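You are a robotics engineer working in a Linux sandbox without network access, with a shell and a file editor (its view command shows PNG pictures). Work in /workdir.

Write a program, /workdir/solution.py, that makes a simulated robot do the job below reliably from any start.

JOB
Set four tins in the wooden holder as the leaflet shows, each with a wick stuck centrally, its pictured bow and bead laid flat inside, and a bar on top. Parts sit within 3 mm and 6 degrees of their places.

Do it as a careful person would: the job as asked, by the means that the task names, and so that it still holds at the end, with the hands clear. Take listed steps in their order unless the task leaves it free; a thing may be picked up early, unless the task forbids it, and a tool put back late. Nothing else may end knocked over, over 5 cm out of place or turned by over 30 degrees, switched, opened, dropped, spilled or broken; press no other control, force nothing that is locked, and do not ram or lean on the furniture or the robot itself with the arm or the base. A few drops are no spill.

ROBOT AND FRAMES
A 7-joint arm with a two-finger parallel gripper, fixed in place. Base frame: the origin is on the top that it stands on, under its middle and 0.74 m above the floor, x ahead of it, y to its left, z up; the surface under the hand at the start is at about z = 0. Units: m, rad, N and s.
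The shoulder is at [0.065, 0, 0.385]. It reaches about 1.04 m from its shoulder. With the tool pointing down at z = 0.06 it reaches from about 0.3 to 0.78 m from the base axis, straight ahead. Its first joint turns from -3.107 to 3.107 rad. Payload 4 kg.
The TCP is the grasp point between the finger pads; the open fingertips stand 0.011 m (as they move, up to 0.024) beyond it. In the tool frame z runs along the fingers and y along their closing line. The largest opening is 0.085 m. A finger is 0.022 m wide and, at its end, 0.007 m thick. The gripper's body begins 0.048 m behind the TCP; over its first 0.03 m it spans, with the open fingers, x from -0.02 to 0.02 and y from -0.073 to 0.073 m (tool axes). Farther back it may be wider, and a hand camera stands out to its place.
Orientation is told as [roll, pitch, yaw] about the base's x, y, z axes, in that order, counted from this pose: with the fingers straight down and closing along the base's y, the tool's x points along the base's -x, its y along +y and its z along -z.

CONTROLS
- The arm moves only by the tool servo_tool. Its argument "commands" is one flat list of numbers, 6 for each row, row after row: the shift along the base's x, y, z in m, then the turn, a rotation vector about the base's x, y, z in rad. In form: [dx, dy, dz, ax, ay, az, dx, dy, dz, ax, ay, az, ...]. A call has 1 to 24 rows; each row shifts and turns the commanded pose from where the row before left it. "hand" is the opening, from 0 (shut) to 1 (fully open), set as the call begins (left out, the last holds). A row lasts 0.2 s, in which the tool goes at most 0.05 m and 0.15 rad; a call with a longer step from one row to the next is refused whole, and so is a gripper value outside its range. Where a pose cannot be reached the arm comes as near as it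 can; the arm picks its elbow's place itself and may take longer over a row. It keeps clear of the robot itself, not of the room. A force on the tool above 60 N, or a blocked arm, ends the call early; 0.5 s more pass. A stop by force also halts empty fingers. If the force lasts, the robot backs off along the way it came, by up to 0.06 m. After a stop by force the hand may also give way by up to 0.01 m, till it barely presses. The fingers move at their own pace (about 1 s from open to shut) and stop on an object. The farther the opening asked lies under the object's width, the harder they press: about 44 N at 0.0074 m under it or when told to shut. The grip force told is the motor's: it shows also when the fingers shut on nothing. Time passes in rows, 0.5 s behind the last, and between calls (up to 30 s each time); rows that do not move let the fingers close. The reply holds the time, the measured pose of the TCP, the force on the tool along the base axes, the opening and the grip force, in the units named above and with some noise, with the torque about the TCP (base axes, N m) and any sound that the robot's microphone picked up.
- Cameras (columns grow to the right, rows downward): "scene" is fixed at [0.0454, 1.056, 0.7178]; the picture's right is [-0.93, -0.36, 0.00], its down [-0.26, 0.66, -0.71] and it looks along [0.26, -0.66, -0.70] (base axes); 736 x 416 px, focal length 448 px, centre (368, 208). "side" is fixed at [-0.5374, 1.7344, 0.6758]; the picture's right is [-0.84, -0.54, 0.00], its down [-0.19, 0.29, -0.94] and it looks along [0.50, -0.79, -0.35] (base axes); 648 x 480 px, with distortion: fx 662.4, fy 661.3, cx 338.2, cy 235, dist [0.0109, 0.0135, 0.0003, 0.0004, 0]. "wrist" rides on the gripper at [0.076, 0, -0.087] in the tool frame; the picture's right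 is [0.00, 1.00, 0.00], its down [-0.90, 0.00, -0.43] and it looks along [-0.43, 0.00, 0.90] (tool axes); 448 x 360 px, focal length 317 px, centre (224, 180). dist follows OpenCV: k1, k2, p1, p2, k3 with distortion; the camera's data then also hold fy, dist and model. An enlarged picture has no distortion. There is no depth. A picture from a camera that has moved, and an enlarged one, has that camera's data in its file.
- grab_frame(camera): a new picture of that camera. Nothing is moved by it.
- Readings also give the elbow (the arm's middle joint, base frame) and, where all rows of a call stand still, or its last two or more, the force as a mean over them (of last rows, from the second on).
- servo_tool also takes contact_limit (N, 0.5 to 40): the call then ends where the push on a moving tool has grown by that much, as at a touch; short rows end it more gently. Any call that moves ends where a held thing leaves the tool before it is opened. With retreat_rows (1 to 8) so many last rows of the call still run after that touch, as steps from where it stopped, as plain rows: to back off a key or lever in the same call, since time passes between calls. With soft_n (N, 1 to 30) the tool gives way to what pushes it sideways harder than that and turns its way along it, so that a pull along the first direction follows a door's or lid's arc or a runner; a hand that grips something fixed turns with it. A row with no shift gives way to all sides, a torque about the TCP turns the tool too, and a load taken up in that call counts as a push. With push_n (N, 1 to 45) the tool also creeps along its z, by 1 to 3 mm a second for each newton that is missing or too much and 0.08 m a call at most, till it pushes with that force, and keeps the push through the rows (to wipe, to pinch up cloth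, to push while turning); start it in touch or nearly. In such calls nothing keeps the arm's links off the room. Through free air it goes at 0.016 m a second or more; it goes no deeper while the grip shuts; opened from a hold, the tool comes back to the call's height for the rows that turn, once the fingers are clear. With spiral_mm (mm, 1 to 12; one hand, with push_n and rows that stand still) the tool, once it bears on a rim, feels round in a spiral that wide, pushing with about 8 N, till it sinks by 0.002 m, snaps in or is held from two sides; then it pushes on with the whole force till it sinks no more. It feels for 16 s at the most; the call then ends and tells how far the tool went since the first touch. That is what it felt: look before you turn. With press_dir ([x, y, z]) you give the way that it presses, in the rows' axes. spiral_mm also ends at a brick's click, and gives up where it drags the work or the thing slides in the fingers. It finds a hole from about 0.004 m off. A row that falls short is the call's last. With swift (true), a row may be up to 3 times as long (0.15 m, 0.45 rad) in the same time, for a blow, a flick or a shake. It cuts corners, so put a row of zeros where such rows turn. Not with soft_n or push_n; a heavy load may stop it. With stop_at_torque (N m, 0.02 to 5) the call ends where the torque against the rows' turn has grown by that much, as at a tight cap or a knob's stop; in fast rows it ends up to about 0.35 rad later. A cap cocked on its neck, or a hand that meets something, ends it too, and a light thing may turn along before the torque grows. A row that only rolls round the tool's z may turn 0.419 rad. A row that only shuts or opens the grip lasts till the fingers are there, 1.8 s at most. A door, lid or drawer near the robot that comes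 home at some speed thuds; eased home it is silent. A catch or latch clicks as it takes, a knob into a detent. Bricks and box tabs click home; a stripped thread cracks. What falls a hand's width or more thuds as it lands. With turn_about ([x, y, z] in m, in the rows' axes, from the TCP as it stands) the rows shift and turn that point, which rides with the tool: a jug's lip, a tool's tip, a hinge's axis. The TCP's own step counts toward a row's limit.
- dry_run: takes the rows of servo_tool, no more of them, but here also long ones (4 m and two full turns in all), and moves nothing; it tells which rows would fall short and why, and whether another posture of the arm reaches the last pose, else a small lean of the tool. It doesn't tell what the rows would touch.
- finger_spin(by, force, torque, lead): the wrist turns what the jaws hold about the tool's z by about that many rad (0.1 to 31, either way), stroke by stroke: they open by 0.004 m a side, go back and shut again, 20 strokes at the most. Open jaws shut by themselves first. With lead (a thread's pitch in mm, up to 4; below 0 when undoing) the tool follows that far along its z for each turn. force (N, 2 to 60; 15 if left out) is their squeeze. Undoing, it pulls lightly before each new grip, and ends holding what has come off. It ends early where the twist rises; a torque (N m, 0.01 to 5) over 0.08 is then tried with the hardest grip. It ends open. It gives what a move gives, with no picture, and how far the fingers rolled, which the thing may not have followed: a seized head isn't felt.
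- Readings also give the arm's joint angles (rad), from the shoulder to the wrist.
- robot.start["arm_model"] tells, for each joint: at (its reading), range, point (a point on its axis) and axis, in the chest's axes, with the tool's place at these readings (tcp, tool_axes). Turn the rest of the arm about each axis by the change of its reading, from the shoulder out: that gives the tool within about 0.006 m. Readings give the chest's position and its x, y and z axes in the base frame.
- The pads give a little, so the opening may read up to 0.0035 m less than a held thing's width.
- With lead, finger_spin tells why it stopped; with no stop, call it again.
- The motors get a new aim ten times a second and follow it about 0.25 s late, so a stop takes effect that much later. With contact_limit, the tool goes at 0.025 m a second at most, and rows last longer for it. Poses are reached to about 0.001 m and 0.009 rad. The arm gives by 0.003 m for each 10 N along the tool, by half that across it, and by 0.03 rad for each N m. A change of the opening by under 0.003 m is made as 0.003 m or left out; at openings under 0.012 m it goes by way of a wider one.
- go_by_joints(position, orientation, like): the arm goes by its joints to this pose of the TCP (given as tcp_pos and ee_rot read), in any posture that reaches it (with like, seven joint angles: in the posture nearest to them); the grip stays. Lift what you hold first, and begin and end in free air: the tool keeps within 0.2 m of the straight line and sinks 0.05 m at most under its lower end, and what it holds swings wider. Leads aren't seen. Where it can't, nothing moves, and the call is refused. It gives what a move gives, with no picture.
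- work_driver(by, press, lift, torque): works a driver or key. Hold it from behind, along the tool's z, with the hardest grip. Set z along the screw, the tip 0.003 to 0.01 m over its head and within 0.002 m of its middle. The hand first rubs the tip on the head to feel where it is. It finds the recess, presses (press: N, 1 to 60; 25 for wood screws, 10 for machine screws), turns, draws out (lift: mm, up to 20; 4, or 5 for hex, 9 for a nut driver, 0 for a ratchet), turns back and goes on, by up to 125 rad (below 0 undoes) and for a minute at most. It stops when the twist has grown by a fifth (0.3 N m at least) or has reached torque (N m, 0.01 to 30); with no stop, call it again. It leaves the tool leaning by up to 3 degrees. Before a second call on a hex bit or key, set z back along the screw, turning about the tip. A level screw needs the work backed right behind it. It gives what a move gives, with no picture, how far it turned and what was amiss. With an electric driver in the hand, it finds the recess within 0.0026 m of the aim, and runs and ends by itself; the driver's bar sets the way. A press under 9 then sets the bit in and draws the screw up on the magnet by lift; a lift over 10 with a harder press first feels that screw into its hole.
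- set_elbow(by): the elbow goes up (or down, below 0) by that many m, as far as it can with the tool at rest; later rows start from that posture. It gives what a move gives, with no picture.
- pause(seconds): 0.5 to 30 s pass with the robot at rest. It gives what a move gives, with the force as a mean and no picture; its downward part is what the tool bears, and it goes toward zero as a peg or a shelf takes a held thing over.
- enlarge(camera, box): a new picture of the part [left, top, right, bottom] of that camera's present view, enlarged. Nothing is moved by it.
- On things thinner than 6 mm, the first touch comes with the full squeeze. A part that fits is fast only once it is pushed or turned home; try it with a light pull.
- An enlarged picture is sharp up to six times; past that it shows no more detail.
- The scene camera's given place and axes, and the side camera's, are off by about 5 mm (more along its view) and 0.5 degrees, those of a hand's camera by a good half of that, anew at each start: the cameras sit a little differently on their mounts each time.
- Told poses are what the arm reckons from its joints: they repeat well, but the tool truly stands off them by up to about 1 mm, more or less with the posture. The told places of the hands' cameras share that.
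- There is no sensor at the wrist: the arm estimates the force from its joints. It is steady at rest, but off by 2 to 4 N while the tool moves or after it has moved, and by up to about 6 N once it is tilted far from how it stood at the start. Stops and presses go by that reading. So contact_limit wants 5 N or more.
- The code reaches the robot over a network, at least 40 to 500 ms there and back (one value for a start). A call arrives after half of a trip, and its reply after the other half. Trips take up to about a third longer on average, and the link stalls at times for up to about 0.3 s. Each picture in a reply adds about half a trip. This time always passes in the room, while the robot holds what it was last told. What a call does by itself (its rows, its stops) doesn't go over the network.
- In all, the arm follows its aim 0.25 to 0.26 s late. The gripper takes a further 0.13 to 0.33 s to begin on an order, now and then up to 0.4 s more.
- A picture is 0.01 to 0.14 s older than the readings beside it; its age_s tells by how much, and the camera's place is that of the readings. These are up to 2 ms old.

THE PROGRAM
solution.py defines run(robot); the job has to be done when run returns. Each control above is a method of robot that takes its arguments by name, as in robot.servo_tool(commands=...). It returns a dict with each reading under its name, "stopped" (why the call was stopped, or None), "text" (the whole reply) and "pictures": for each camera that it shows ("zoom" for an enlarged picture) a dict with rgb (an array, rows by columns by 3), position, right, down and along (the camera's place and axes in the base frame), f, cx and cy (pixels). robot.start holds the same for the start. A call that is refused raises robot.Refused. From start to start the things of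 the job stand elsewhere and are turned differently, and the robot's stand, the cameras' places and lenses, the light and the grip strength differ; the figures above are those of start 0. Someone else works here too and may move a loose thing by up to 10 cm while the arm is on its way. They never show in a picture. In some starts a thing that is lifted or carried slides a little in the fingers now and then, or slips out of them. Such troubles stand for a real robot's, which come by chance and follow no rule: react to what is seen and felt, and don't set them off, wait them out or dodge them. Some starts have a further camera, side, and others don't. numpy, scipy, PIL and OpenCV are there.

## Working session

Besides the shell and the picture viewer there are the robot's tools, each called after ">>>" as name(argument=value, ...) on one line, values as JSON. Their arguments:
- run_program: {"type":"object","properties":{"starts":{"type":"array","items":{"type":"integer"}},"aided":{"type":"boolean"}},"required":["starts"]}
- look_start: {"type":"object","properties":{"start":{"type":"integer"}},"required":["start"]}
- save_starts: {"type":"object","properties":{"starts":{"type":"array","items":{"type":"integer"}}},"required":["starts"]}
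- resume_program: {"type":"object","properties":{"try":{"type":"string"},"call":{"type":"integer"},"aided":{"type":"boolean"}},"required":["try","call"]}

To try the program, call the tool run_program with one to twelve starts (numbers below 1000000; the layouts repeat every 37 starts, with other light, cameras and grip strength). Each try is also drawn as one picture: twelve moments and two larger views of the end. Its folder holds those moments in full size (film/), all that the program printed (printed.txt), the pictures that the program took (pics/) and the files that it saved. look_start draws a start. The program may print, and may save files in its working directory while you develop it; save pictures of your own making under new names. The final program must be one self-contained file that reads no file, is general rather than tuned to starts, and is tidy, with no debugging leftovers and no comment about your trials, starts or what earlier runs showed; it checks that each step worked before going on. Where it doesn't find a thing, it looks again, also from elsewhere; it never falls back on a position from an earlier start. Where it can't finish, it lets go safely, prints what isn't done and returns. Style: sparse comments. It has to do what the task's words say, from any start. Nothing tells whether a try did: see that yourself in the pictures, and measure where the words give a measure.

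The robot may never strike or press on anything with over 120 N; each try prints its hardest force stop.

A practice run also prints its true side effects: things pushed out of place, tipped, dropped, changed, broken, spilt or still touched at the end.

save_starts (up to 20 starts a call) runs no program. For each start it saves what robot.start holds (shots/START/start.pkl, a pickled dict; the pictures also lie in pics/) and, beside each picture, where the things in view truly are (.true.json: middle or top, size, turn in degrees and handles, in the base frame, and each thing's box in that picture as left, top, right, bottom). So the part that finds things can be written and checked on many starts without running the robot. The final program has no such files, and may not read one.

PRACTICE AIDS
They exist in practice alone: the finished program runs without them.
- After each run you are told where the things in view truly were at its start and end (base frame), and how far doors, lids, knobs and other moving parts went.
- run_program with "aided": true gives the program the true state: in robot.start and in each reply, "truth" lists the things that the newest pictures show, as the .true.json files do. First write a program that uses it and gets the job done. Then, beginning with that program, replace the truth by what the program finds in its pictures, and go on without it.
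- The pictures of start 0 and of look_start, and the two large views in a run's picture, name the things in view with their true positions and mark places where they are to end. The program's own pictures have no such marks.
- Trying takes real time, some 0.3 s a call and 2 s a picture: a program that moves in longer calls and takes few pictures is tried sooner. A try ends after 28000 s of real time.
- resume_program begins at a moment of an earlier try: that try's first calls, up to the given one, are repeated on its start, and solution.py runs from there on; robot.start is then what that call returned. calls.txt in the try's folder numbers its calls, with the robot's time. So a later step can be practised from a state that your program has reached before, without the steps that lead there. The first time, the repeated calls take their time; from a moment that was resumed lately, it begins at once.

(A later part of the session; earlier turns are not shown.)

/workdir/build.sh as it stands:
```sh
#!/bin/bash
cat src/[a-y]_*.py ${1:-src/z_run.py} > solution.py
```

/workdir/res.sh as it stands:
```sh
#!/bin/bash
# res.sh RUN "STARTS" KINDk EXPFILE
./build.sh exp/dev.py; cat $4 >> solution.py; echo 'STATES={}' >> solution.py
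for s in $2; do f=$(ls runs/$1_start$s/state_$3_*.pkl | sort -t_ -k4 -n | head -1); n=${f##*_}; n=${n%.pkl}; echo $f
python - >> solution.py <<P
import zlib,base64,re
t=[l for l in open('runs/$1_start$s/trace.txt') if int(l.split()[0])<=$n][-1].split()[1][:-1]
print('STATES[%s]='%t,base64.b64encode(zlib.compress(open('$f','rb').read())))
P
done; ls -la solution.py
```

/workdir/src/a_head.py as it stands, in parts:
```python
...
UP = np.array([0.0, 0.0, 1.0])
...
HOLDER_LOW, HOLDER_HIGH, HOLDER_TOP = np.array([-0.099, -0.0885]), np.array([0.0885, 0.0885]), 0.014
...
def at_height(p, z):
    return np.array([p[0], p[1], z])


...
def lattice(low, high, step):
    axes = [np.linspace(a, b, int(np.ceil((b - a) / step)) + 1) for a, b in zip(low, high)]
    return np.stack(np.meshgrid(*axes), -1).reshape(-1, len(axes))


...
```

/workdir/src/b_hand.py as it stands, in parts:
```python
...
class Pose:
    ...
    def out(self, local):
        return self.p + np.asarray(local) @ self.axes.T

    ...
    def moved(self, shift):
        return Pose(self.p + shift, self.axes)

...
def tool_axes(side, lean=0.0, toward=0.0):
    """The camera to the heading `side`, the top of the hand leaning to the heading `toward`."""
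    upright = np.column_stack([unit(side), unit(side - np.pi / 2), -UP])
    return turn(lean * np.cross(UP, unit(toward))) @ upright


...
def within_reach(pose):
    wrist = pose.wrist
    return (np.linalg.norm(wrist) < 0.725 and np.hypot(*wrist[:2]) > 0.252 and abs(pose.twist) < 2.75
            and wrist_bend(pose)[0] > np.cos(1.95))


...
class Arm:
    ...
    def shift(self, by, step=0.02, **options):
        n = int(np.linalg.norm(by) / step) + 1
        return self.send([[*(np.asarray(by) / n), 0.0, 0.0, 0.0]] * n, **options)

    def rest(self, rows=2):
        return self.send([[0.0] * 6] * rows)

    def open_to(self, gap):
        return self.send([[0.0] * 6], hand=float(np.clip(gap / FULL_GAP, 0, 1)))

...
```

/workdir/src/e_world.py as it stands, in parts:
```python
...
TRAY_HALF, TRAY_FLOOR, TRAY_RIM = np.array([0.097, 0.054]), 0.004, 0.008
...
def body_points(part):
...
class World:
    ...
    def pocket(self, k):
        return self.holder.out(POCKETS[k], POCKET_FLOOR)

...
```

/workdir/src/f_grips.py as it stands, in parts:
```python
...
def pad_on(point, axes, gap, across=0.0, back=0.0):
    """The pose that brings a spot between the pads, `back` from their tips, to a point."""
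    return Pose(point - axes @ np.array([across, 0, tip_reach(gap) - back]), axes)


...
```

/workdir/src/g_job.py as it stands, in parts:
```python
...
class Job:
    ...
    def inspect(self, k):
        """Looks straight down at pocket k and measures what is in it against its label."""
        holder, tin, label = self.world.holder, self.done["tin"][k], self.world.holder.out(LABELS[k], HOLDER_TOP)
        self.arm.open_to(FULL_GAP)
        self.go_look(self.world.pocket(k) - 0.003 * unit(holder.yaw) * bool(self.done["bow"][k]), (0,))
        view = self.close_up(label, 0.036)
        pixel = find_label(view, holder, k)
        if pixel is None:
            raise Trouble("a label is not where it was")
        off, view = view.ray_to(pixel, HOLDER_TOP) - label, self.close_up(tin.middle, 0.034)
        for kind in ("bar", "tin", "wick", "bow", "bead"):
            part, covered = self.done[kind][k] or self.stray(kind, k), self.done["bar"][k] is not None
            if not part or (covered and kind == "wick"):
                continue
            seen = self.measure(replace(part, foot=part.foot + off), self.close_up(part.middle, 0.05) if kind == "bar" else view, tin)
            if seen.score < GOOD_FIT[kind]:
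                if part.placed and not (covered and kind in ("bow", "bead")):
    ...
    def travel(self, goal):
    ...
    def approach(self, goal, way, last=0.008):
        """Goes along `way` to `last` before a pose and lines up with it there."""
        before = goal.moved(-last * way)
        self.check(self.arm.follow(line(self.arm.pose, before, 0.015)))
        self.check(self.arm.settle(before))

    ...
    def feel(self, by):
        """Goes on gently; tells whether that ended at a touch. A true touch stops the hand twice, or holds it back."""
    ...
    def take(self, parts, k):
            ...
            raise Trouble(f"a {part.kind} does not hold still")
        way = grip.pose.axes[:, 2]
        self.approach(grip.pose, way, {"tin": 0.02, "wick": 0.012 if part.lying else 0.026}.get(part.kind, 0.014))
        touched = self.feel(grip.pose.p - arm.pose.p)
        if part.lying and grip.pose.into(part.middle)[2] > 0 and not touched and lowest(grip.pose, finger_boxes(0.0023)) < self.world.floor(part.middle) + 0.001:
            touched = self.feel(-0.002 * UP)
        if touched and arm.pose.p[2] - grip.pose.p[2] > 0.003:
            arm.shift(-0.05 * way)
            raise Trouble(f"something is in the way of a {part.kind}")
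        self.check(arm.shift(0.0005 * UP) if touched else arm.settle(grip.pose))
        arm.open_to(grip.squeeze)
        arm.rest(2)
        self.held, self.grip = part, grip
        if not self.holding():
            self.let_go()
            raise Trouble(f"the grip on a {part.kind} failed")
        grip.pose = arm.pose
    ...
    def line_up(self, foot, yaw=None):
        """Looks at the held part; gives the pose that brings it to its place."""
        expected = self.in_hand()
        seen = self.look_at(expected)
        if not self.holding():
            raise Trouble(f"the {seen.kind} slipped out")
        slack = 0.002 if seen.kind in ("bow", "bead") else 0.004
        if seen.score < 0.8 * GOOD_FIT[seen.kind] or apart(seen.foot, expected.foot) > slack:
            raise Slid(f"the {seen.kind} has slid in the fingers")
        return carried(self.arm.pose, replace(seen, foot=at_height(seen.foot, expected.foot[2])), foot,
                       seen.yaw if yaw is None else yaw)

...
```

```bash
cd /workdir && grep -n "left the tool" runs/082_start18/trace.txt | head -3 | cut -c1-60; n=$(grep "left the tool" runs/082_start18/trace.txt | head -1 | cut -d' ' -f1); ./tr 082 18 $((n-9)) $((n+3)); SKIP=zzz ./cl 082 18 735 775 | grep -v '^ ' | head -30
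```

```text
392:606 767s servo 6 [-0.2  0.3 65.   0.   0.   0. ] -> [223
445:726 914s servo 6 [ 0.  0. 65.  0.  0.  0.] -> [223.8 192
493:841 1042s servo 6 [ 0.1 16.7 62.8  0.   0.   0. ] -> [22
597 754s 1 [0 0 0 0 0 0] -> [230.9 183.3 108.5] [0 180 -265] q [0.36 0.67 -0.38 2.4 0.39 0.23 1.81] F [1 0 1] 0.014 
598 758s 16 [-6.2 10.1 -12.6 -159.6 -143 -1292.2] -> [224.6 192.9 96.3] [-2 2 -1562] q [0.85 0.65 -0 2.5 -0.23 -0 0.96] F [0 -1 -0] 0.014 
600 760s 5 [0 0.4 -53.4 -2 -2 -0.5] -> [224.5 193.7 43] [2 -7 -1562] q [0.83 0.86 -0.05 2.48 -0.22 -0.2 0.93] F [-2 -2 0] 0.014 
601 762s 5 [0.1 -0.4 -12.1 0 0 0] -> [224.1 193.4 31.1] [2 -7 -1562] q [0.8 0.91 -0.09 2.48 -0.31 -0.25 1.02] F [-2 -2 1] 0.014 
602 763s 1 [0 0 -2 0 0 0] -> [224 193.2 29.8] [2 -7 -1562] q [0.8 0.91 -0.09 2.48 -0.3 -0.26 1.02] F [-2 -1 2] 0.014 stopped in row 1: the force on the tool changed by as much a
603 764s 1 [0 0 0.5 0 0 0] -> [223.9 193.2 29.8] [2 -7 -1562] q [0.8 0.91 -0.09 2.48 -0.3 -0.26 1.02] F [-2 -1 2] 0.014 
604 765s 1 [0 0 0 0 0 0] -> [224.1 193.2 31.2] [3 -5 -1562] q [0.8 0.91 -0.09 2.48 -0.3 -0.25 1.02] F [-1 -1 5] 0.0 
605 766s 2 [0 0 0 0 0 0] -> [224.1 193.3 31.2] [3 -5 -1562] q [0.8 0.91 -0.09 2.48 -0.3 -0.25 1.02] F [-1 -1 5] 0.0 
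606 767s 6 [-0.2 0.3 65 0 0 0] -> [223.6 193.2 52.3] [2 -7 -1562] q [0.82 0.82 -0.07 2.49 -0.31 -0.18 1.02] F [-1 -0 0] 0.0 stopped in row 3: the held thing left the tool; the commande
607 768s 3 [0 0 40 0 0 0] -> [223.8 193.4 92.9] [3 -5 -1562] q [0.87 0.66 0 2.49 -0.32 -0.01 1.03] F [1 -0 0] 0.0 
608 770s 1 [0 0 0 0 0 0] -> [223.7 193.5 92.5] [3 -7 -1562] q [0.87 0.66 0 2.49 -0.32 -0.01 1.03] F [1 -0 -0] 0.0852 
609 772s 6 [0 0 218.1 0 0 0] -> [224.1 193 310.7] [7 -4 -1562] q [1.18 -0.01 0.31 2.21 0.01 0.94 0.7] F [1 -1 -1] 0.0852 
743s I #68 2 | tin [0.28 0.27] m0.13 t0 | wick [-1.68 -0.14] m0.67 t0
743s PLAN 3 wick [ -61.47 -238.29 7.67] yaw -89.5 ax [ 0.01 -1. 0.01] sc 0.80 cost 1.65 direct False twist 0.72 w 0.014
752s PLAN 3 wick [ -61.65 -236.47 6.7 ] yaw -89.6 ax [ 0.01 -1. -0. ] sc 0.86 cost 1.65 direct False twist 0.71 w 0.014
758s look #71 wick [ -61.77 -236.63 6.71] yaw -89.5 ax [ 0.01 -1. -0.01] sc 1.00 d [-0.12 -0.16] 0.1 TRUE [ -62.2 -264.91 7. ] yaw -90 tilt 90
762s feel [ 0.11 -0.42 -12.09] False z 30.5 F [-2.1 -1.8 1.2]
763s STOP stopped in row 1: the force on the tool changed by as much as was asked
763s feel [-0. -0. -2.] True z 29.2 F [-1.6 -1.1 1.9]
767s STOP stopped in row 3: the held thing left the tool
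!! wick 4 in row 3: the held thing left the tool
```

```bash
cd /workdir && grep -n "glide left -1\|glide left -0.[89]" runs/082_start16/log.txt | head -8; ls runs/082_start16 | grep bead | head
```

```text
155:815s   glide left -0.92
265:1539s   glide left -0.91
266:1545s   glide left -1.05
267:1555s   glide left -0.91
state_bead0_831.pkl
state_bead0_850.pkl
```

```bash
cd /workdir && n=$(awk '$2=="1535s"||$2=="1536s"||$2=="1534s"{print $1; exit}' runs/082_start16/trace.txt); ./tr 082 16 $((n-1)) $((n+26)) | sed 's/\] \[[-0-9 ]*\] q/] q/' | cut -c1-130; grep -c "glide left" runs/082_start1*/log.txt; grep -h "glide left" runs/082_start1*/log.txt | awk '{v=$NF; b=int((v+2)*5)/5-2; h[b]++} END{for(k in h) print k,h[k]}' | sort -n | tr '\n' ';'; grep mount runs/082_start16/log.txt | tail -1
```

```text
875 1532s 1 [0.8 -2.1 0 0 0 0] -> [410.9 146.6 104] q [0.63 0.71 0.34 2.1 -0.57 0.42 -0.71] F [1 1 1] 0.0137 
876 1534s 6 [0.1 -0.8 -63 0 0 0] -> [411.9 144.6 41.3] q [0.53 0.86 0.2 2.09 -0.66 0.25 -0.64] F [0 -0 1] 0.0137 
877 1535s 1 [-0.5 0.6 -0.2 0 0 0] -> [410.8 145.6 41.3] q [0.53 0.86 0.19 2.09 -0.66 0.24 -0.64] F [1 -0 4] 0.0137 
878 1539s 14 [-1.2 1.2 0 0 0 0] -> [408.9 147.3 41.2] q [0.53 0.86 0.19 2.09 -0.66 0.24 -0.64] F [1 -1 4] 0.0137 
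879 1540s 1 [2.1 -1.5 0 0 0 0] -> [411.5 145 41.4] q [0.53 0.87 0.2 2.09 -0.66 0.25 -0.64] F [-1 -0 5] 0.0137 
880 1542s 2 [-0.5 0.8 -0.4 3.6 0.4 7] -> [411.1 146.3 41.3] q [0.53 0.87 0.19 2.09 -0.65 0.24 -0.63] F [0 0 3] 0.0137 
881 1545s 12 [-1 1 0 0 0 0] -> [409.7 148.3 41.1] q [0.54 0.87 0.19 2.09 -0.66 0.24 -0.64] F [0 1 4] 0.0137 
882 1546s 1 [1.3 -2.5 0 0 0 0] -> [411.2 144.9 41.2] q [0.53 0.86 0.19 2.09 -0.65 0.24 -0.63] F [1 -0 3] 0.0137 
883 1548s 2 [-0.2 0.9 -0.2 4.3 1.1 -2] -> [410.6 146.6 41.3] q [0.51 0.86 0.18 2.09 -0.66 0.24 -0.62] F [2 0 3] 0.0137 
884 1549s 1 [0.2 -0.4 -0.2 0 0 0] -> [410.6 146.6 41.3] q [0.51 0.86 0.18 2.09 -0.66 0.24 -0.62] F [2 0 3] 0.0137 
885 1550s 1 [0.2 -0.4 -0.2 0 0 0] -> [411.5 145.5 41.1] q [0.51 0.86 0.18 2.09 -0.66 0.24 -0.62] F [0 0 6] 0.0137 
886 1555s 19 [-1.6 1.6 0 0 0 0] -> [409.2 147.6 41.2] q [0.51 0.86 0.17 2.1 -0.66 0.23 -0.62] F [0 0 4] 0.0137 
887 1557s 1 [0 0 0 0 0 0] -> [409.2 147 39.5] q [0.51 0.87 0.17 2.1 -0.66 0.23 -0.62] F [-0 1 1] 0.0167 
888 1558s 1 [0 0 0 0 0 0] -> [409.3 147.1 39.5] q [0.51 0.87 0.17 2.1 -0.66 0.23 -0.62] F [-0 1 1] 0.0167 
889 1560s 5 [0.7 -0.7 12 0 0 0] -> [409.5 147 51.6] q [0.52 0.84 0.2 2.1 -0.65 0.26 -0.63] F [-0 -1 -1] 0.0167 
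890 1562s 5 [0 0 58 0 0 0] -> [409.7 146.8 109.6] q [0.64 0.7 0.35 2.1 -0.56 0.44 -0.71] F [-1 -0 -0] 0.0167 
891 1564s 1 [0 0 0 0 0 0] -> [409.4 146.6 109.1] q [0.64 0.7 0.35 2.1 -0.56 0.44 -0.71] F [-1 -0 -0] 0.0851 
892 1567s 11 [-6.1 30 -8.4 -411.9 -210 -427.1] -> [404.2 176.2 101.4] q [1.34 1.01 0.88 1.93 -0.5 0.7 -1.57] F [1 -1 1] 0.0851 
893 1570s set_e 1 [0 0 0 0 0 0] -> [403.8 176.4 101.3] q [0.95 0.84 0.26 1.92 0.34 0.65 -2.36] F [1 0 1] 0.0851 
896 1573s 3 [0 0 40 0 0 0] -> [403.5 176.7 141.7] q [0.94 0.74 0.24 1.91 0.35 0.74 -2.34] F [2 -0 -1] 0.0851 
897 1574s 1 [0 0 0 0 0 0] -> [403.3 176.6 141.2] q [0.94 0.74 0.24 1.91 0.35 0.74 -2.34] F [1 -0 -0] 0.0851 
898 1576s 5 [0 0 168.5 0 0 0] -> [403.3 177.1 309.9] q [0.95 0.43 0.24 1.75 0.32 1.19 -2.18] F [1 -1 -1] 0.0851 
899 1580s 14 [-136.6 -404.1 -10.2 5 45.3 -1046.5] -> [266.7 -227.6 299.1] q [0.17 0.28 0.73 2.1 0.31 0.96 -2] F [4 2 1] 0.0851 
900 1582s 1 [0 0 0 0 0 0] -> [266.9 -227.1 299.1] q [0.18 0.28 0.73 2.1 0.31 0.96 -2] F [4 2 1] 0.0851 
runs/082_start13/log.txt:37
runs/082_start14/log.txt:34
runs/082_start16/log.txt:25
runs/082_start17/log.txt:42
runs/082_start18/log.txt:17
runs/082_start19/log.txt:62
-1.4 2;-1.2 6;-1 12;-0.8 21;-0.6 24;-0.4 37;-0.2 43;0 43;0.2 27;0.8 1;1 1;171s mount [-0.6  -0.71  6.54  0.61 -2.42 -5.27 -0.26] [415.61  80.9    0.  ] 314.89664697671935
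```

```bash
cd /workdir && cp -r src src_bak_082 && cat > exp/touch.py <<'E'
def experiment(job,log):
    arm,w=job.arm,job.world
    arm.open_to(0.0)
    def touch(name,p,side):
        pose=pad_on(p,tool_axes(side),0.0)
        if not within_reach(pose): return
        job.travel(pose.moved(0.03*UP)); job.approach(pose,-UP,0.005); zs=[]
        for _ in range(2):
            t=job.feel(-0.01*UP); z0=arm.pose.p[2]-pose.p[2]; f=arm.force[2]; arm.rest(2)
            zs.append((round(z0*1000,2),round((arm.pose.p[2]-pose.p[2])*1000,2),f,arm.force[2])); arm.shift(0.004*UP)
        print(name,round(pose.twist,1),np.round(zs,1).tolist())
        arm.shift(0.03*UP)
    print('level',job.mount[6]*1000)
    h=w.holder
    for s in (0,1,2,3): touch('mid',at_height(h.origin,HOLDER_TOP),h.yaw+s*np.pi/2)
    for k in (0,2): touch('pocket',w.pocket(k),h.yaw)
    spots=w.tray.out(lattice(-TRAY_HALF+0.02,TRAY_HALF-0.02,0.004),TRAY_FLOOR)
    taken=np.vstack([body_points(p) for p in w.parts]); room=cKDTree(taken[:,:2]).query(spots[:,:2])[0]
    print('room',room.max())
    if room.max()>0.016:
        for s in (0,1,2,3): touch('tray',spots[room.argmax()],w.tray.yaw+s*np.pi/2)
E
./res.sh 082 "14 16 19" tin0 exp/touch.py
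```

```text
runs/082_start14/state_tin0_109.pkl
runs/082_start16/state_tin0_108.pkl
runs/082_start19/state_tin0_111.pkl
-rw-r--r-- 1 agent agent 1618714 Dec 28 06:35 solution.py
```

>>> resume_program(try="082_start14", call=109)

```text
start 14: the program ran to its end; ended at 259 s after 112 calls; force stops 0; side effects: none; picture: runs/083_start14/film.png
truly, at the start (base frame, m): unwicked tin middle [0.047, 0.62, 0.013], turned 115.0 degrees; tabbed wick middle [0.336, 0.468, 0.027], turned 153.0 degrees; puffy black bow middle [0.238, 0.354, 0.008], turned -76.0 degrees; large yellow bead middle [0.199, 0.304, 0.011], turned -86.0 degrees; wick bar middle [0.447, 0.789, 0.006], turned -23.0 degrees; unwicked tin middle [0.229, 0.656, 0.013], turned 42.0 degrees; tabbed wick middle [0.363, 0.386, 0.027], turned -54.0 degrees; puffy red bow middle [0.154, 0.347, 0.008], turned -101.0 degrees; large green bead middle [0.283, 0.311, 0.011], turned -86.0 degrees; wick bar middle [0.342, 0.763, 0.006], turned 145.0 degrees; unwicked tin middle [0.23, 0.765, 0.013], turned 118.0 degrees; tabbed wick middle [0.347, 0.285, 0.027], turned 100.0 degrees; puffy blue bow middle [0.28, 0.357, 0.008], turned -86.0 degrees; large pink bead middle [0.157, 0.301, 0.011], turned -86.0 degrees; wick bar middle [0.366, 0.687, 0.006], turned 176.0 degrees; unwicked tin middle [0.064, 0.795, 0.013], turned -168.0 degrees
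truly, at the end (base frame, m): unwicked tin middle [0.047, 0.62, 0.013], turned 115.0 degrees; tabbed wick middle [0.336, 0.468, 0.027], turned 153.0 degrees; puffy black bow middle [0.237, 0.353, 0.008], turned -76.0 degrees; large yellow bead middle [0.192, 0.283, 0.011], turned 50.0 degrees; wick bar middle [0.447, 0.789, 0.006], turned -23.0 degrees; unwicked tin middle [0.229, 0.656, 0.013], turned 42.0 degrees; tabbed wick middle [0.363, 0.386, 0.027], turned -54.0 degrees; puffy red bow middle [0.153, 0.346, 0.008], turned -101.0 degrees; large green bead middle [0.279, 0.302, 0.011], turned -43.0 degrees; wick bar middle [0.342, 0.763, 0.006], turned 145.0 degrees; unwicked tin middle [0.23, 0.765, 0.013], turned 118.0 degrees; tabbed wick middle [0.347, 0.285, 0.027], turned 100.0 degrees; puffy blue bow middle [0.279, 0.356, 0.008], turned -86.0 degrees; large pink bead middle [0.153, 0.292, 0.011], turned -41.0 degrees; wick bar middle [0.366, 0.687, 0.006], turned 176.0 degrees; unwicked tin middle [0.064, 0.795, 0.013], turned -168.0 degrees
level -0.39779532967827225
mid -1.2 [[1.7, 1.7, 0.7, 0.4], [1.6, 1.6, 0.2, 0.3]]
mid 0.3 [[1.8, 1.8, 1.1, 0.8], [1.7, 1.7, 0.5, 0.0]]
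mid 1.9 [[1.9, 1.9, 1.3, 0.9], [1.8, 1.8, 1.9, 1.7]]
pocket -1.3 [[0.5, 0.5, 0.9, 0.7], [0.7, 0.7, 0.3, 0.1]]
pocket -1.1 [[0.7, 0.7, 0.4, 0.2], [0.7, 0.7, -0.2, -0.7]]
room 0.021222887803707083
tray -1.2 [[0.4, 0.4, 0.9, 0.7], [0.4, 0.4, 1.2, 0.9]]
tray 0.4 [[0.4, 0.4, 0.7, 0.4], [0.2, 0.2, 0.5, 0.2]]
tray 2.0 [[0.4, 0.4, 0.5, 0.1], [0.2, 0.2, 0.4, 0.2]]
tray -2.7 [[0.2, 0.2, 0.4, 0.1], [0.3, 0.3, -0.8, -0.7]]
Not done: tin 1, tin 2, tin 3, tin 4, wick 1, wick 2, wick 3, wick 4, bow 1, bow 2, bow 3, bow 4, bead 1, bead 2, bead 3, bead 4, bar 1, bar 2, bar 3, bar 4
real 57
```

>>> resume_program(try="082_start16", call=108)

```text
start 16: the program ran to its end; ended at 403 s after 132 calls; force stops 0; side effects: none; picture: runs/084_start16/film.png
truly, at the start (base frame, m): unwicked tin middle [0.267, 0.185, 0.013], turned -113.0 degrees; tabbed wick middle [0.489, -0.02, 0.027], turned 54.0 degrees; puffy black bow middle [0.317, -0.039, 0.008], turned -125.0 degrees; large yellow bead middle [0.255, -0.041, 0.011], turned -135.0 degrees; wick bar middle [0.711, 0.217, 0.006], turned -154.0 degrees; unwicked tin middle [0.538, 0.359, 0.013], turned 162.0 degrees; tabbed wick middle [0.397, -0.104, 0.027], turned 38.0 degrees; puffy red bow middle [0.258, 0.021, 0.008], turned -150.0 degrees; large green bead middle [0.314, -0.1, 0.011], turned -135.0 degrees; wick bar middle [0.406, 0.261, 0.006], turned -149.0 degrees; unwicked tin middle [0.628, 0.154, 0.013], turned -29.0 degrees; tabbed wick middle [0.259, -0.197, 0.027], turned -180.0 degrees; puffy blue bow middle [0.347, -0.068, 0.008], turned -135.0 degrees; large pink bead middle [0.225, -0.011, 0.011], turned -135.0 degrees; wick bar middle [0.62, 0.284, 0.006], turned -78.0 degrees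; unwicked tin middle [0.516, 0.244, 0.013], turned -10.0 degrees
truly, at the end (base frame, m): unwicked tin middle [0.267, 0.185, 0.013], turned -113.0 degrees; tabbed wick middle [0.489, -0.02, 0.027], turned 54.0 degrees; puffy black bow middle [0.31, -0.046, 0.008], turned -125.0 degrees; large yellow bead middle [0.236, -0.046, 0.011], turned -23.0 degrees; wick bar middle [0.711, 0.217, 0.006], turned -154.0 degrees; unwicked tin middle [0.538, 0.359, 0.013], turned 162.0 degrees; tabbed wick middle [0.397, -0.104, 0.027], turned 38.0 degrees; puffy red bow middle [0.256, 0.018, 0.008], turned -150.0 degrees; large green bead middle [0.291, -0.11, 0.011], turned 4.0 degrees; wick bar middle [0.406, 0.261, 0.006], turned -149.0 degrees; unwicked tin middle [0.628, 0.154, 0.013], turned -29.0 degrees; tabbed wick middle [0.259, -0.197, 0.027], turned -180.0 degrees; puffy blue bow middle [0.344, -0.071, 0.008], turned -135.0 degrees; large pink bead middle [0.235, 0.001, 0.011], turned 63.0 degrees; wick bar middle [0.62, 0.284, 0.006], turned -78.0 degrees; unwicked tin middle [0.516, 0.244, 0.013], turned -10.0 degrees
level -0.25671925329229256
mid -1.0 [[1.6, 1.6, 2.9, 2.4], [1.4, 1.4, 0.7, 0.5]]
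mid 0.6 [[1.2, 1.2, 0.5, 0.1], [1.1, 1.1, 1.4, 1.1]]
mid 2.1 [[1.3, 1.4, 2.1, 1.7], [1.2, 1.3, 1.4, 1.3]]
mid -2.6 [[1.7, 1.7, 1.2, 1.0], [1.5, 1.5, 1.1, 0.9]]
pocket -1.2 [[0.6, 0.6, 1.6, 1.3], [0.4, 0.4, 1.5, 1.3]]
pocket -0.8 [[0.4, 0.4, 1.7, 1.3], [0.4, 0.4, 2.0, 1.7]]
room 0.03532316609690243
tray -0.7 [[8.3, 8.4, 4.5, 3.8], [2.8, 2.8, 1.0, 0.8]]
tray 0.9 [[8.4, 8.4, 1.9, 1.9], [8.4, 8.4, 2.1, 2.0]]
tray 2.5 [[2.6, 2.5, 1.6, 1.3], [0.4, 0.4, 1.0, 0.9]]
tray -2.3 [[-0.2, -0.1, 2.5, 1.3], [-0.1, -0.1, 2.1, 1.8]]
Not done: tin 1, tin 2, tin 3, tin 4, wick 1, wick 2, wick 3, wick 4, bow 1, bow 2, bow 3, bow 4, bead 1, bead 2, bead 3, bead 4, bar 1, bar 2, bar 3, bar 4
real 75
```

>>> resume_program(try="082_start19", call=111)

```text
start 19: the program ran to its end; ended at 320 s after 128 calls; force stops 0; side effects: none; picture: runs/085_start19/film.png
truly, at the start (base frame, m): unwicked tin middle [0.289, 0.641, 0.013], turned -55.0 degrees; tabbed wick middle [0.166, 0.522, 0.027], turned 74.0 degrees; puffy black bow middle [0.327, 0.349, 0.008], turned -79.0 degrees; large yellow bead middle [0.286, 0.302, 0.011], turned -89.0 degrees; wick bar middle [0.187, 0.629, 0.006], turned 167.0 degrees; unwicked tin middle [0.176, 0.746, 0.013], turned -103.0 degrees; tabbed wick middle [0.15, 0.486, 0.027], turned 135.0 degrees; puffy red bow middle [0.243, 0.347, 0.008], turned -104.0 degrees; large green bead middle [0.37, 0.304, 0.011], turned -89.0 degrees; wick bar middle [0.396, 0.783, 0.006], turned 42.0 degrees; unwicked tin middle [0.429, 0.451, 0.013], turned -155.0 degrees; tabbed wick middle [0.458, 0.326, 0.027], turned -33.0 degrees; puffy blue bow middle [0.369, 0.35, 0.008], turned -89.0 degrees; large pink bead middle [0.244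, 0.301, 0.011], turned -89.0 degrees; wick bar middle [0.37, 0.69, 0.006], turned 109.0 degrees; unwicked tin middle [0.274, 0.737, 0.013], turned 57.0 degrees
truly, at the end (base frame, m): unwicked tin middle [0.289, 0.641, 0.013], turned -55.0 degrees; tabbed wick middle [0.166, 0.522, 0.027], turned 74.0 degrees; puffy black bow middle [0.327, 0.349, 0.008], turned -79.0 degrees; large yellow bead middle [0.28, 0.283, 0.011], turned 59.0 degrees; wick bar middle [0.187, 0.629, 0.006], turned 167.0 degrees; unwicked tin middle [0.176, 0.746, 0.013], turned -103.0 degrees; tabbed wick middle [0.15, 0.486, 0.027], turned 135.0 degrees; puffy red bow middle [0.243, 0.347, 0.008], turned -104.0 degrees; large green bead middle [0.367, 0.286, 0.011], turned 68.0 degrees; wick bar middle [0.396, 0.783, 0.006], turned 42.0 degrees; unwicked tin middle [0.429, 0.451, 0.013], turned -155.0 degrees; tabbed wick middle [0.458, 0.326, 0.027], turned -33.0 degrees; puffy blue bow middle [0.369, 0.35, 0.008], turned -89.0 degrees; large pink bead middle [0.238, 0.282, 0.011], turned 58.0 degrees; wick bar middle [0.37, 0.69, 0.006], turned 109.0 degrees; unwicked tin middle [0.274, 0.737, 0.013], turned 57.0 degrees
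level -0.5664768279454606
mid -1.1 [[1.5, 1.5, 0.9, 0.6], [1.5, 1.5, 0.6, 0.3]]
mid 0.4 [[1.3, 1.3, 0.8, 0.7], [1.4, 1.4, 1.6, 1.2]]
mid 2.0 [[1.3, 1.3, 1.1, 0.7], [1.5, 1.5, 1.0, 0.6]]
mid -2.7 [[1.4, 1.4, 2.1, 1.8], [1.3, 1.3, 1.7, 1.3]]
pocket -1.2 [[0.2, 0.2, 0.9, 0.6], [0.6, 0.6, 0.2, -0.3]]
pocket -1.0 [[0.3, 0.3, 0.5, 0.3], [0.4, 0.4, 1.4, 1.1]]
room 0.02196088565790064
tray -1.0 [[0.4, 0.4, 1.2, 1.0], [0.5, 0.5, 1.0, 0.8]]
tray 0.6 [[0.3, 0.3, 1.6, 1.4], [0.3, 0.3, -0.2, -0.4]]
tray 2.1 [[0.3, 0.3, 1.5, 1.7], [0.4, 0.4, 0.5, 0.9]]
tray -2.6 [[0.1, 0.2, 1.4, 1.2], [0.0, 0.0, 1.4, 1.0]]
Not done: tin 1, tin 2, tin 3, tin 4, wick 1, wick 2, wick 3, wick 4, bow 1, bow 2, bow 3, bow 4, bead 1, bead 2, bead 3, bead 4, bar 1, bar 2, bar 3, bar 4
real 65
```

```bash
cd /workdir && for r in runs/077_start* runs/082_start*; do echo -n "$r lvl $(grep mount $r/log.txt | tail -1 | tr -s ' ' | sed 's/\].*//' | awk '{print $NF}') : "; grep "feel \[-0. -0. -8.\] True" $r/log.txt | awk '{print $8}' | sort -n | awk '{a[NR]=$1} END{print a[int(NR*0.2)+1],a[int(NR/2)+1],a[int(NR*0.8)+1],NR}'; done; grep -A22 STOCK runs/082_start16/log.txt | head -22 | tr -s ' ' | grep -E "bow|bead"
```

```text
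runs/077_start12 lvl 0.67 : 39.8 39.9 40.7 14
runs/077_start13 lvl 0.09 : 40.6 40.7 40.8 151
runs/077_start14 lvl -0.45 : 45.2 46.6 47.0 4
runs/077_start15 lvl 0.31 : 40.0 40.7 41.0 46
runs/077_start16 lvl 0.47 : 37.8 40.7 40.9 88
runs/077_start17 lvl -0.24 : 40.9 41.1 41.8 35
runs/082_start13 lvl 0.26 : 40.5 40.5 41.1 10
runs/082_start14 lvl -0.4 : 41.6 41.9 42.6 22
runs/082_start16 lvl -0.26 : 41.7 42.6 42.6 8
runs/082_start17 lvl 0.35 : 40.3 40.5 41.5 5
runs/082_start18 lvl 0.57 :    0
runs/082_start19 lvl -0.57 : 38.8 41.6 42.3 16
 bow [ -69.35 -153.09 4. ] yaw -15.2 sc 0.84 
 bead [ -68.93 -199.03 4. ] yaw -150.6 sc 0.84 
 bead [ 57.56 -199.22 4. ] yaw -169.7 sc 0.83 
 bow [ -27.13 -153.2 4. ] yaw 20.1 sc 0.82 
 bow [ 57.06 -153.08 4. ] yaw 0.2 sc 0.81 
 bead [ 15.68 -199.3 4. ] yaw -108.0 sc 0.81 
 bead [ -27.09 -198.92 4. ] yaw -112.9 sc 0.80
```

```bash
cd /workdir && cat an3.py | head -40; python an3.py 082 2>&1 | tail -32
```

```text
import re,glob,numpy as np,sys
num=r'(-?[\d.]+(?:e-?\d+)?)'
R=[]
for f in sorted(sum([glob.glob(f'runs/{r}_*/log.txt') for r in sys.argv[1:]],[])):
    L=open(f).read().split('\n'); seen={}; first={}
    for i,l in enumerate(L):
        m=re.search(r'INSPECT #\d+ (\d) \| tin \[ *'+num+' +'+num+r' *\].*?wick \[ *'+num+' +'+num,l)
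        if m:
            k=int(m[1]); tx,ty,wx,wy=map(float,m.groups()[1:])
            if 'bar' not in l: seen.setdefault(k,[]).append((wx-tx,wy-ty))
            if k not in first:
                t=w=None; n=0
                for p in L[i-1::-1]:
                    if 'PLAN' in p: break
                    q=re.search(r'look #\d+ (tin|wick) \[ *'+num+' +'+num+' +'+num,p)
                    if q and q[1]=='wick' and float(q[4])<10: n+=1
                    if q and q[1]=='tin' and t is None: t=np.array([float(q[2]),float(q[3])])
                    if q and q[1]=='wick' and w is None: w=np.array([float(q[2]),float(q[3])])
                first[k]=(w-t,n-1) if w is not None and t is not None else (np.array([np.nan]*2),0)
    s=''
    for k in sorted(seen):
        a=np.median(seen[k],0); R.append([*a,*first[k][0]]); s+=f' | {a[0]:.2f} {a[1]:.2f} ({first[k][0][0]:.2f} {first[k][0][1]:.2f} n{first[k][1]})'
    print(f[5:16],s)
R=np.array(R); print(np.nanmean(R,0),np.nanstd(R,0),np.nanmean(R[:,:2]-R[:,2:],0),np.nanstd(R[:,:2]-R[:,2:],0))
082_start13  | -2.37 -0.10 (-2.17 0.10 n1) | -1.98 -0.47 (-2.00 -0.42 n1) | -2.52 -0.27 (-2.46 0.05 n2) | -1.54 0.31 (-1.30 0.30 n9)
082_start14  | -2.09 0.35 (-2.01 0.39 n1) | -2.15 0.05 (-2.24 0.25 n1) | -2.19 -0.65 (-1.96 -0.27 n1) | -0.62 -0.05 (-2.20 -0.50 n1)
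082_start16  | -2.58 0.16 (-2.23 0.42 n1) | -1.95 -0.89 (-2.06 -0.65 n1) | -2.34 1.23 (-2.30 0.35 n4) | -2.26 0.13 (-2.03 0.25 n1)
082_start17  | -2.17 0.53 (-2.26 0.18 n2) | -1.78 -0.06 (-1.96 -0.28 n3) | -1.96 0.89 (-1.85 0.68 n3) | -2.79 1.19 (-2.20 1.10 n3)
082_start18  | -1.89 0.40 (-2.15 0.74 n7) | -1.92 0.83 (-2.34 0.77 n2) | -1.96 -0.41 (-2.07 -0.56 n2)
082_start19  | -2.69 0.17 (-1.96 0.37 n5) | -2.35 -0.24 (-1.89 0.21 n1) | -2.01 0.35 (-2.06 0.45 n1) | -2.13 -0.14 (-1.96 0.29 n2)
[-2.0976087   0.14391304 -2.07217391  0.18347826] [0.42775925 0.5340696  0.22370315 0.44384299] [-0.02543478 -0.03956522] [0.42997703 0.31103234]
```

```bash
cd /workdir && for r in runs/070_* runs/071_* runs/077_* runs/082_*; do echo "${r#runs/}: $(grep '^!!' $r/log.txt | sed 's/!! //; s/the arm was stopped: stopped in row [0-9]*: //; s/; the comm.*//; s/the held thing left the tool/LEFT/; s/is not where it was/moved/; s/has slid in the fingers/slid/; s/Not done.*/ND/; s/All four.*/OK/; s/something is in the way of a/inway/; s/ the / /g' | uniq -c | sed 's/^ *1 //; s/^ *//' | tr '\n' ';' | cut -c1-330)"; done
```

```text
070_start10: wick 3: wick slid;wick 4: LEFT;2 bar 2: LEFT;bar 4: LEFT;OK;real 1338;
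070_start2: bead 2: inway bead;Stopping: bead 4 does not come right;ND;real 1619;
070_start3: OK;real 746;
070_start5: tin 4: LEFT;OK;real 799;
070_start6: tin 2: grip on a tin failed;OK;real 953;
070_start8: bar 3: LEFT;OK;real 707;
071_start0: OK;real 972;
071_start1: bow 3: LEFT;bead 2: LEFT;bar 2: grip on a bar failed;bar 2: LEFT;5 bead 2: arm did not reach its pose;Stopping: bead 2 could not be put in;ND;real 1598;
071_start11: wick 4: arm was blocked (forearm on something outside);OK;real 999;
071_start4: bead 4: bead slipped out;bead 4: a bead moved;bead 4: grip on a bead failed;bar 4: LEFT;bar 4: a bar moved;bar 4: grip on a bar failed;bar 4: a bar moved;Stopping: bead 4 does not come right;ND;real 1783;
071_start7: Stopping: holder's labels were not seen often enough;ND;
071_start9: 6 tin 4: LEFT;Stopping: tin 4 could not be put in;ND;real 644;
077_start12: bar 4: a bar moved;OK;real 979;
077_start13: bow 3: LEFT;Stopping: bead 1 does not come right;ND;real 3792;
077_start14: bow 1: bow is not in its place;bow 1: no bow was found;bow 1: a bow moved;6 bow 1: no bow was found;Stopping: bow 1 could not be put in;ND;real 969;
077_start15: tin 1: grip on a tin failed;bead 1: a bead moved;OK;real 1777;
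077_start16: bead 2: a bead moved;bead 2: bead slipped out;bead 4: bead slipped out;bead 4: LEFT;bead 4: bead slipped out;bead 4: LEFT;Stopping: bead 4 does not come right;ND;real 4237;
077_start17: bead 1: grip on a bead failed;8 bead 1: a label moved;Stopping: bead 1 could not be put in;ND;real 1986;
082_start13: OK;real 972;
082_start14: bead 1: LEFT;8 bead 1: no bead was found;Stopping: bead 1 could not be put in;ND;real 1084;
082_start16: bow 2: no bow was found;bead 1: tin is not in its place;tin 1: a tin moved;8 tin 1: inway bow;Stopping: tin 1 could not be put in;ND;real 1313;
082_start17: ND;real 782;
082_start18: tin 1: grip on a tin failed;3 wick 4: LEFT;wick 4: grip on a wick failed;5 wick 4: LEFT;Stopping: wick 4 could not be put in;ND;real 1154;
082_start19: wick 3: wick does not stick;OK;real 1133;
```

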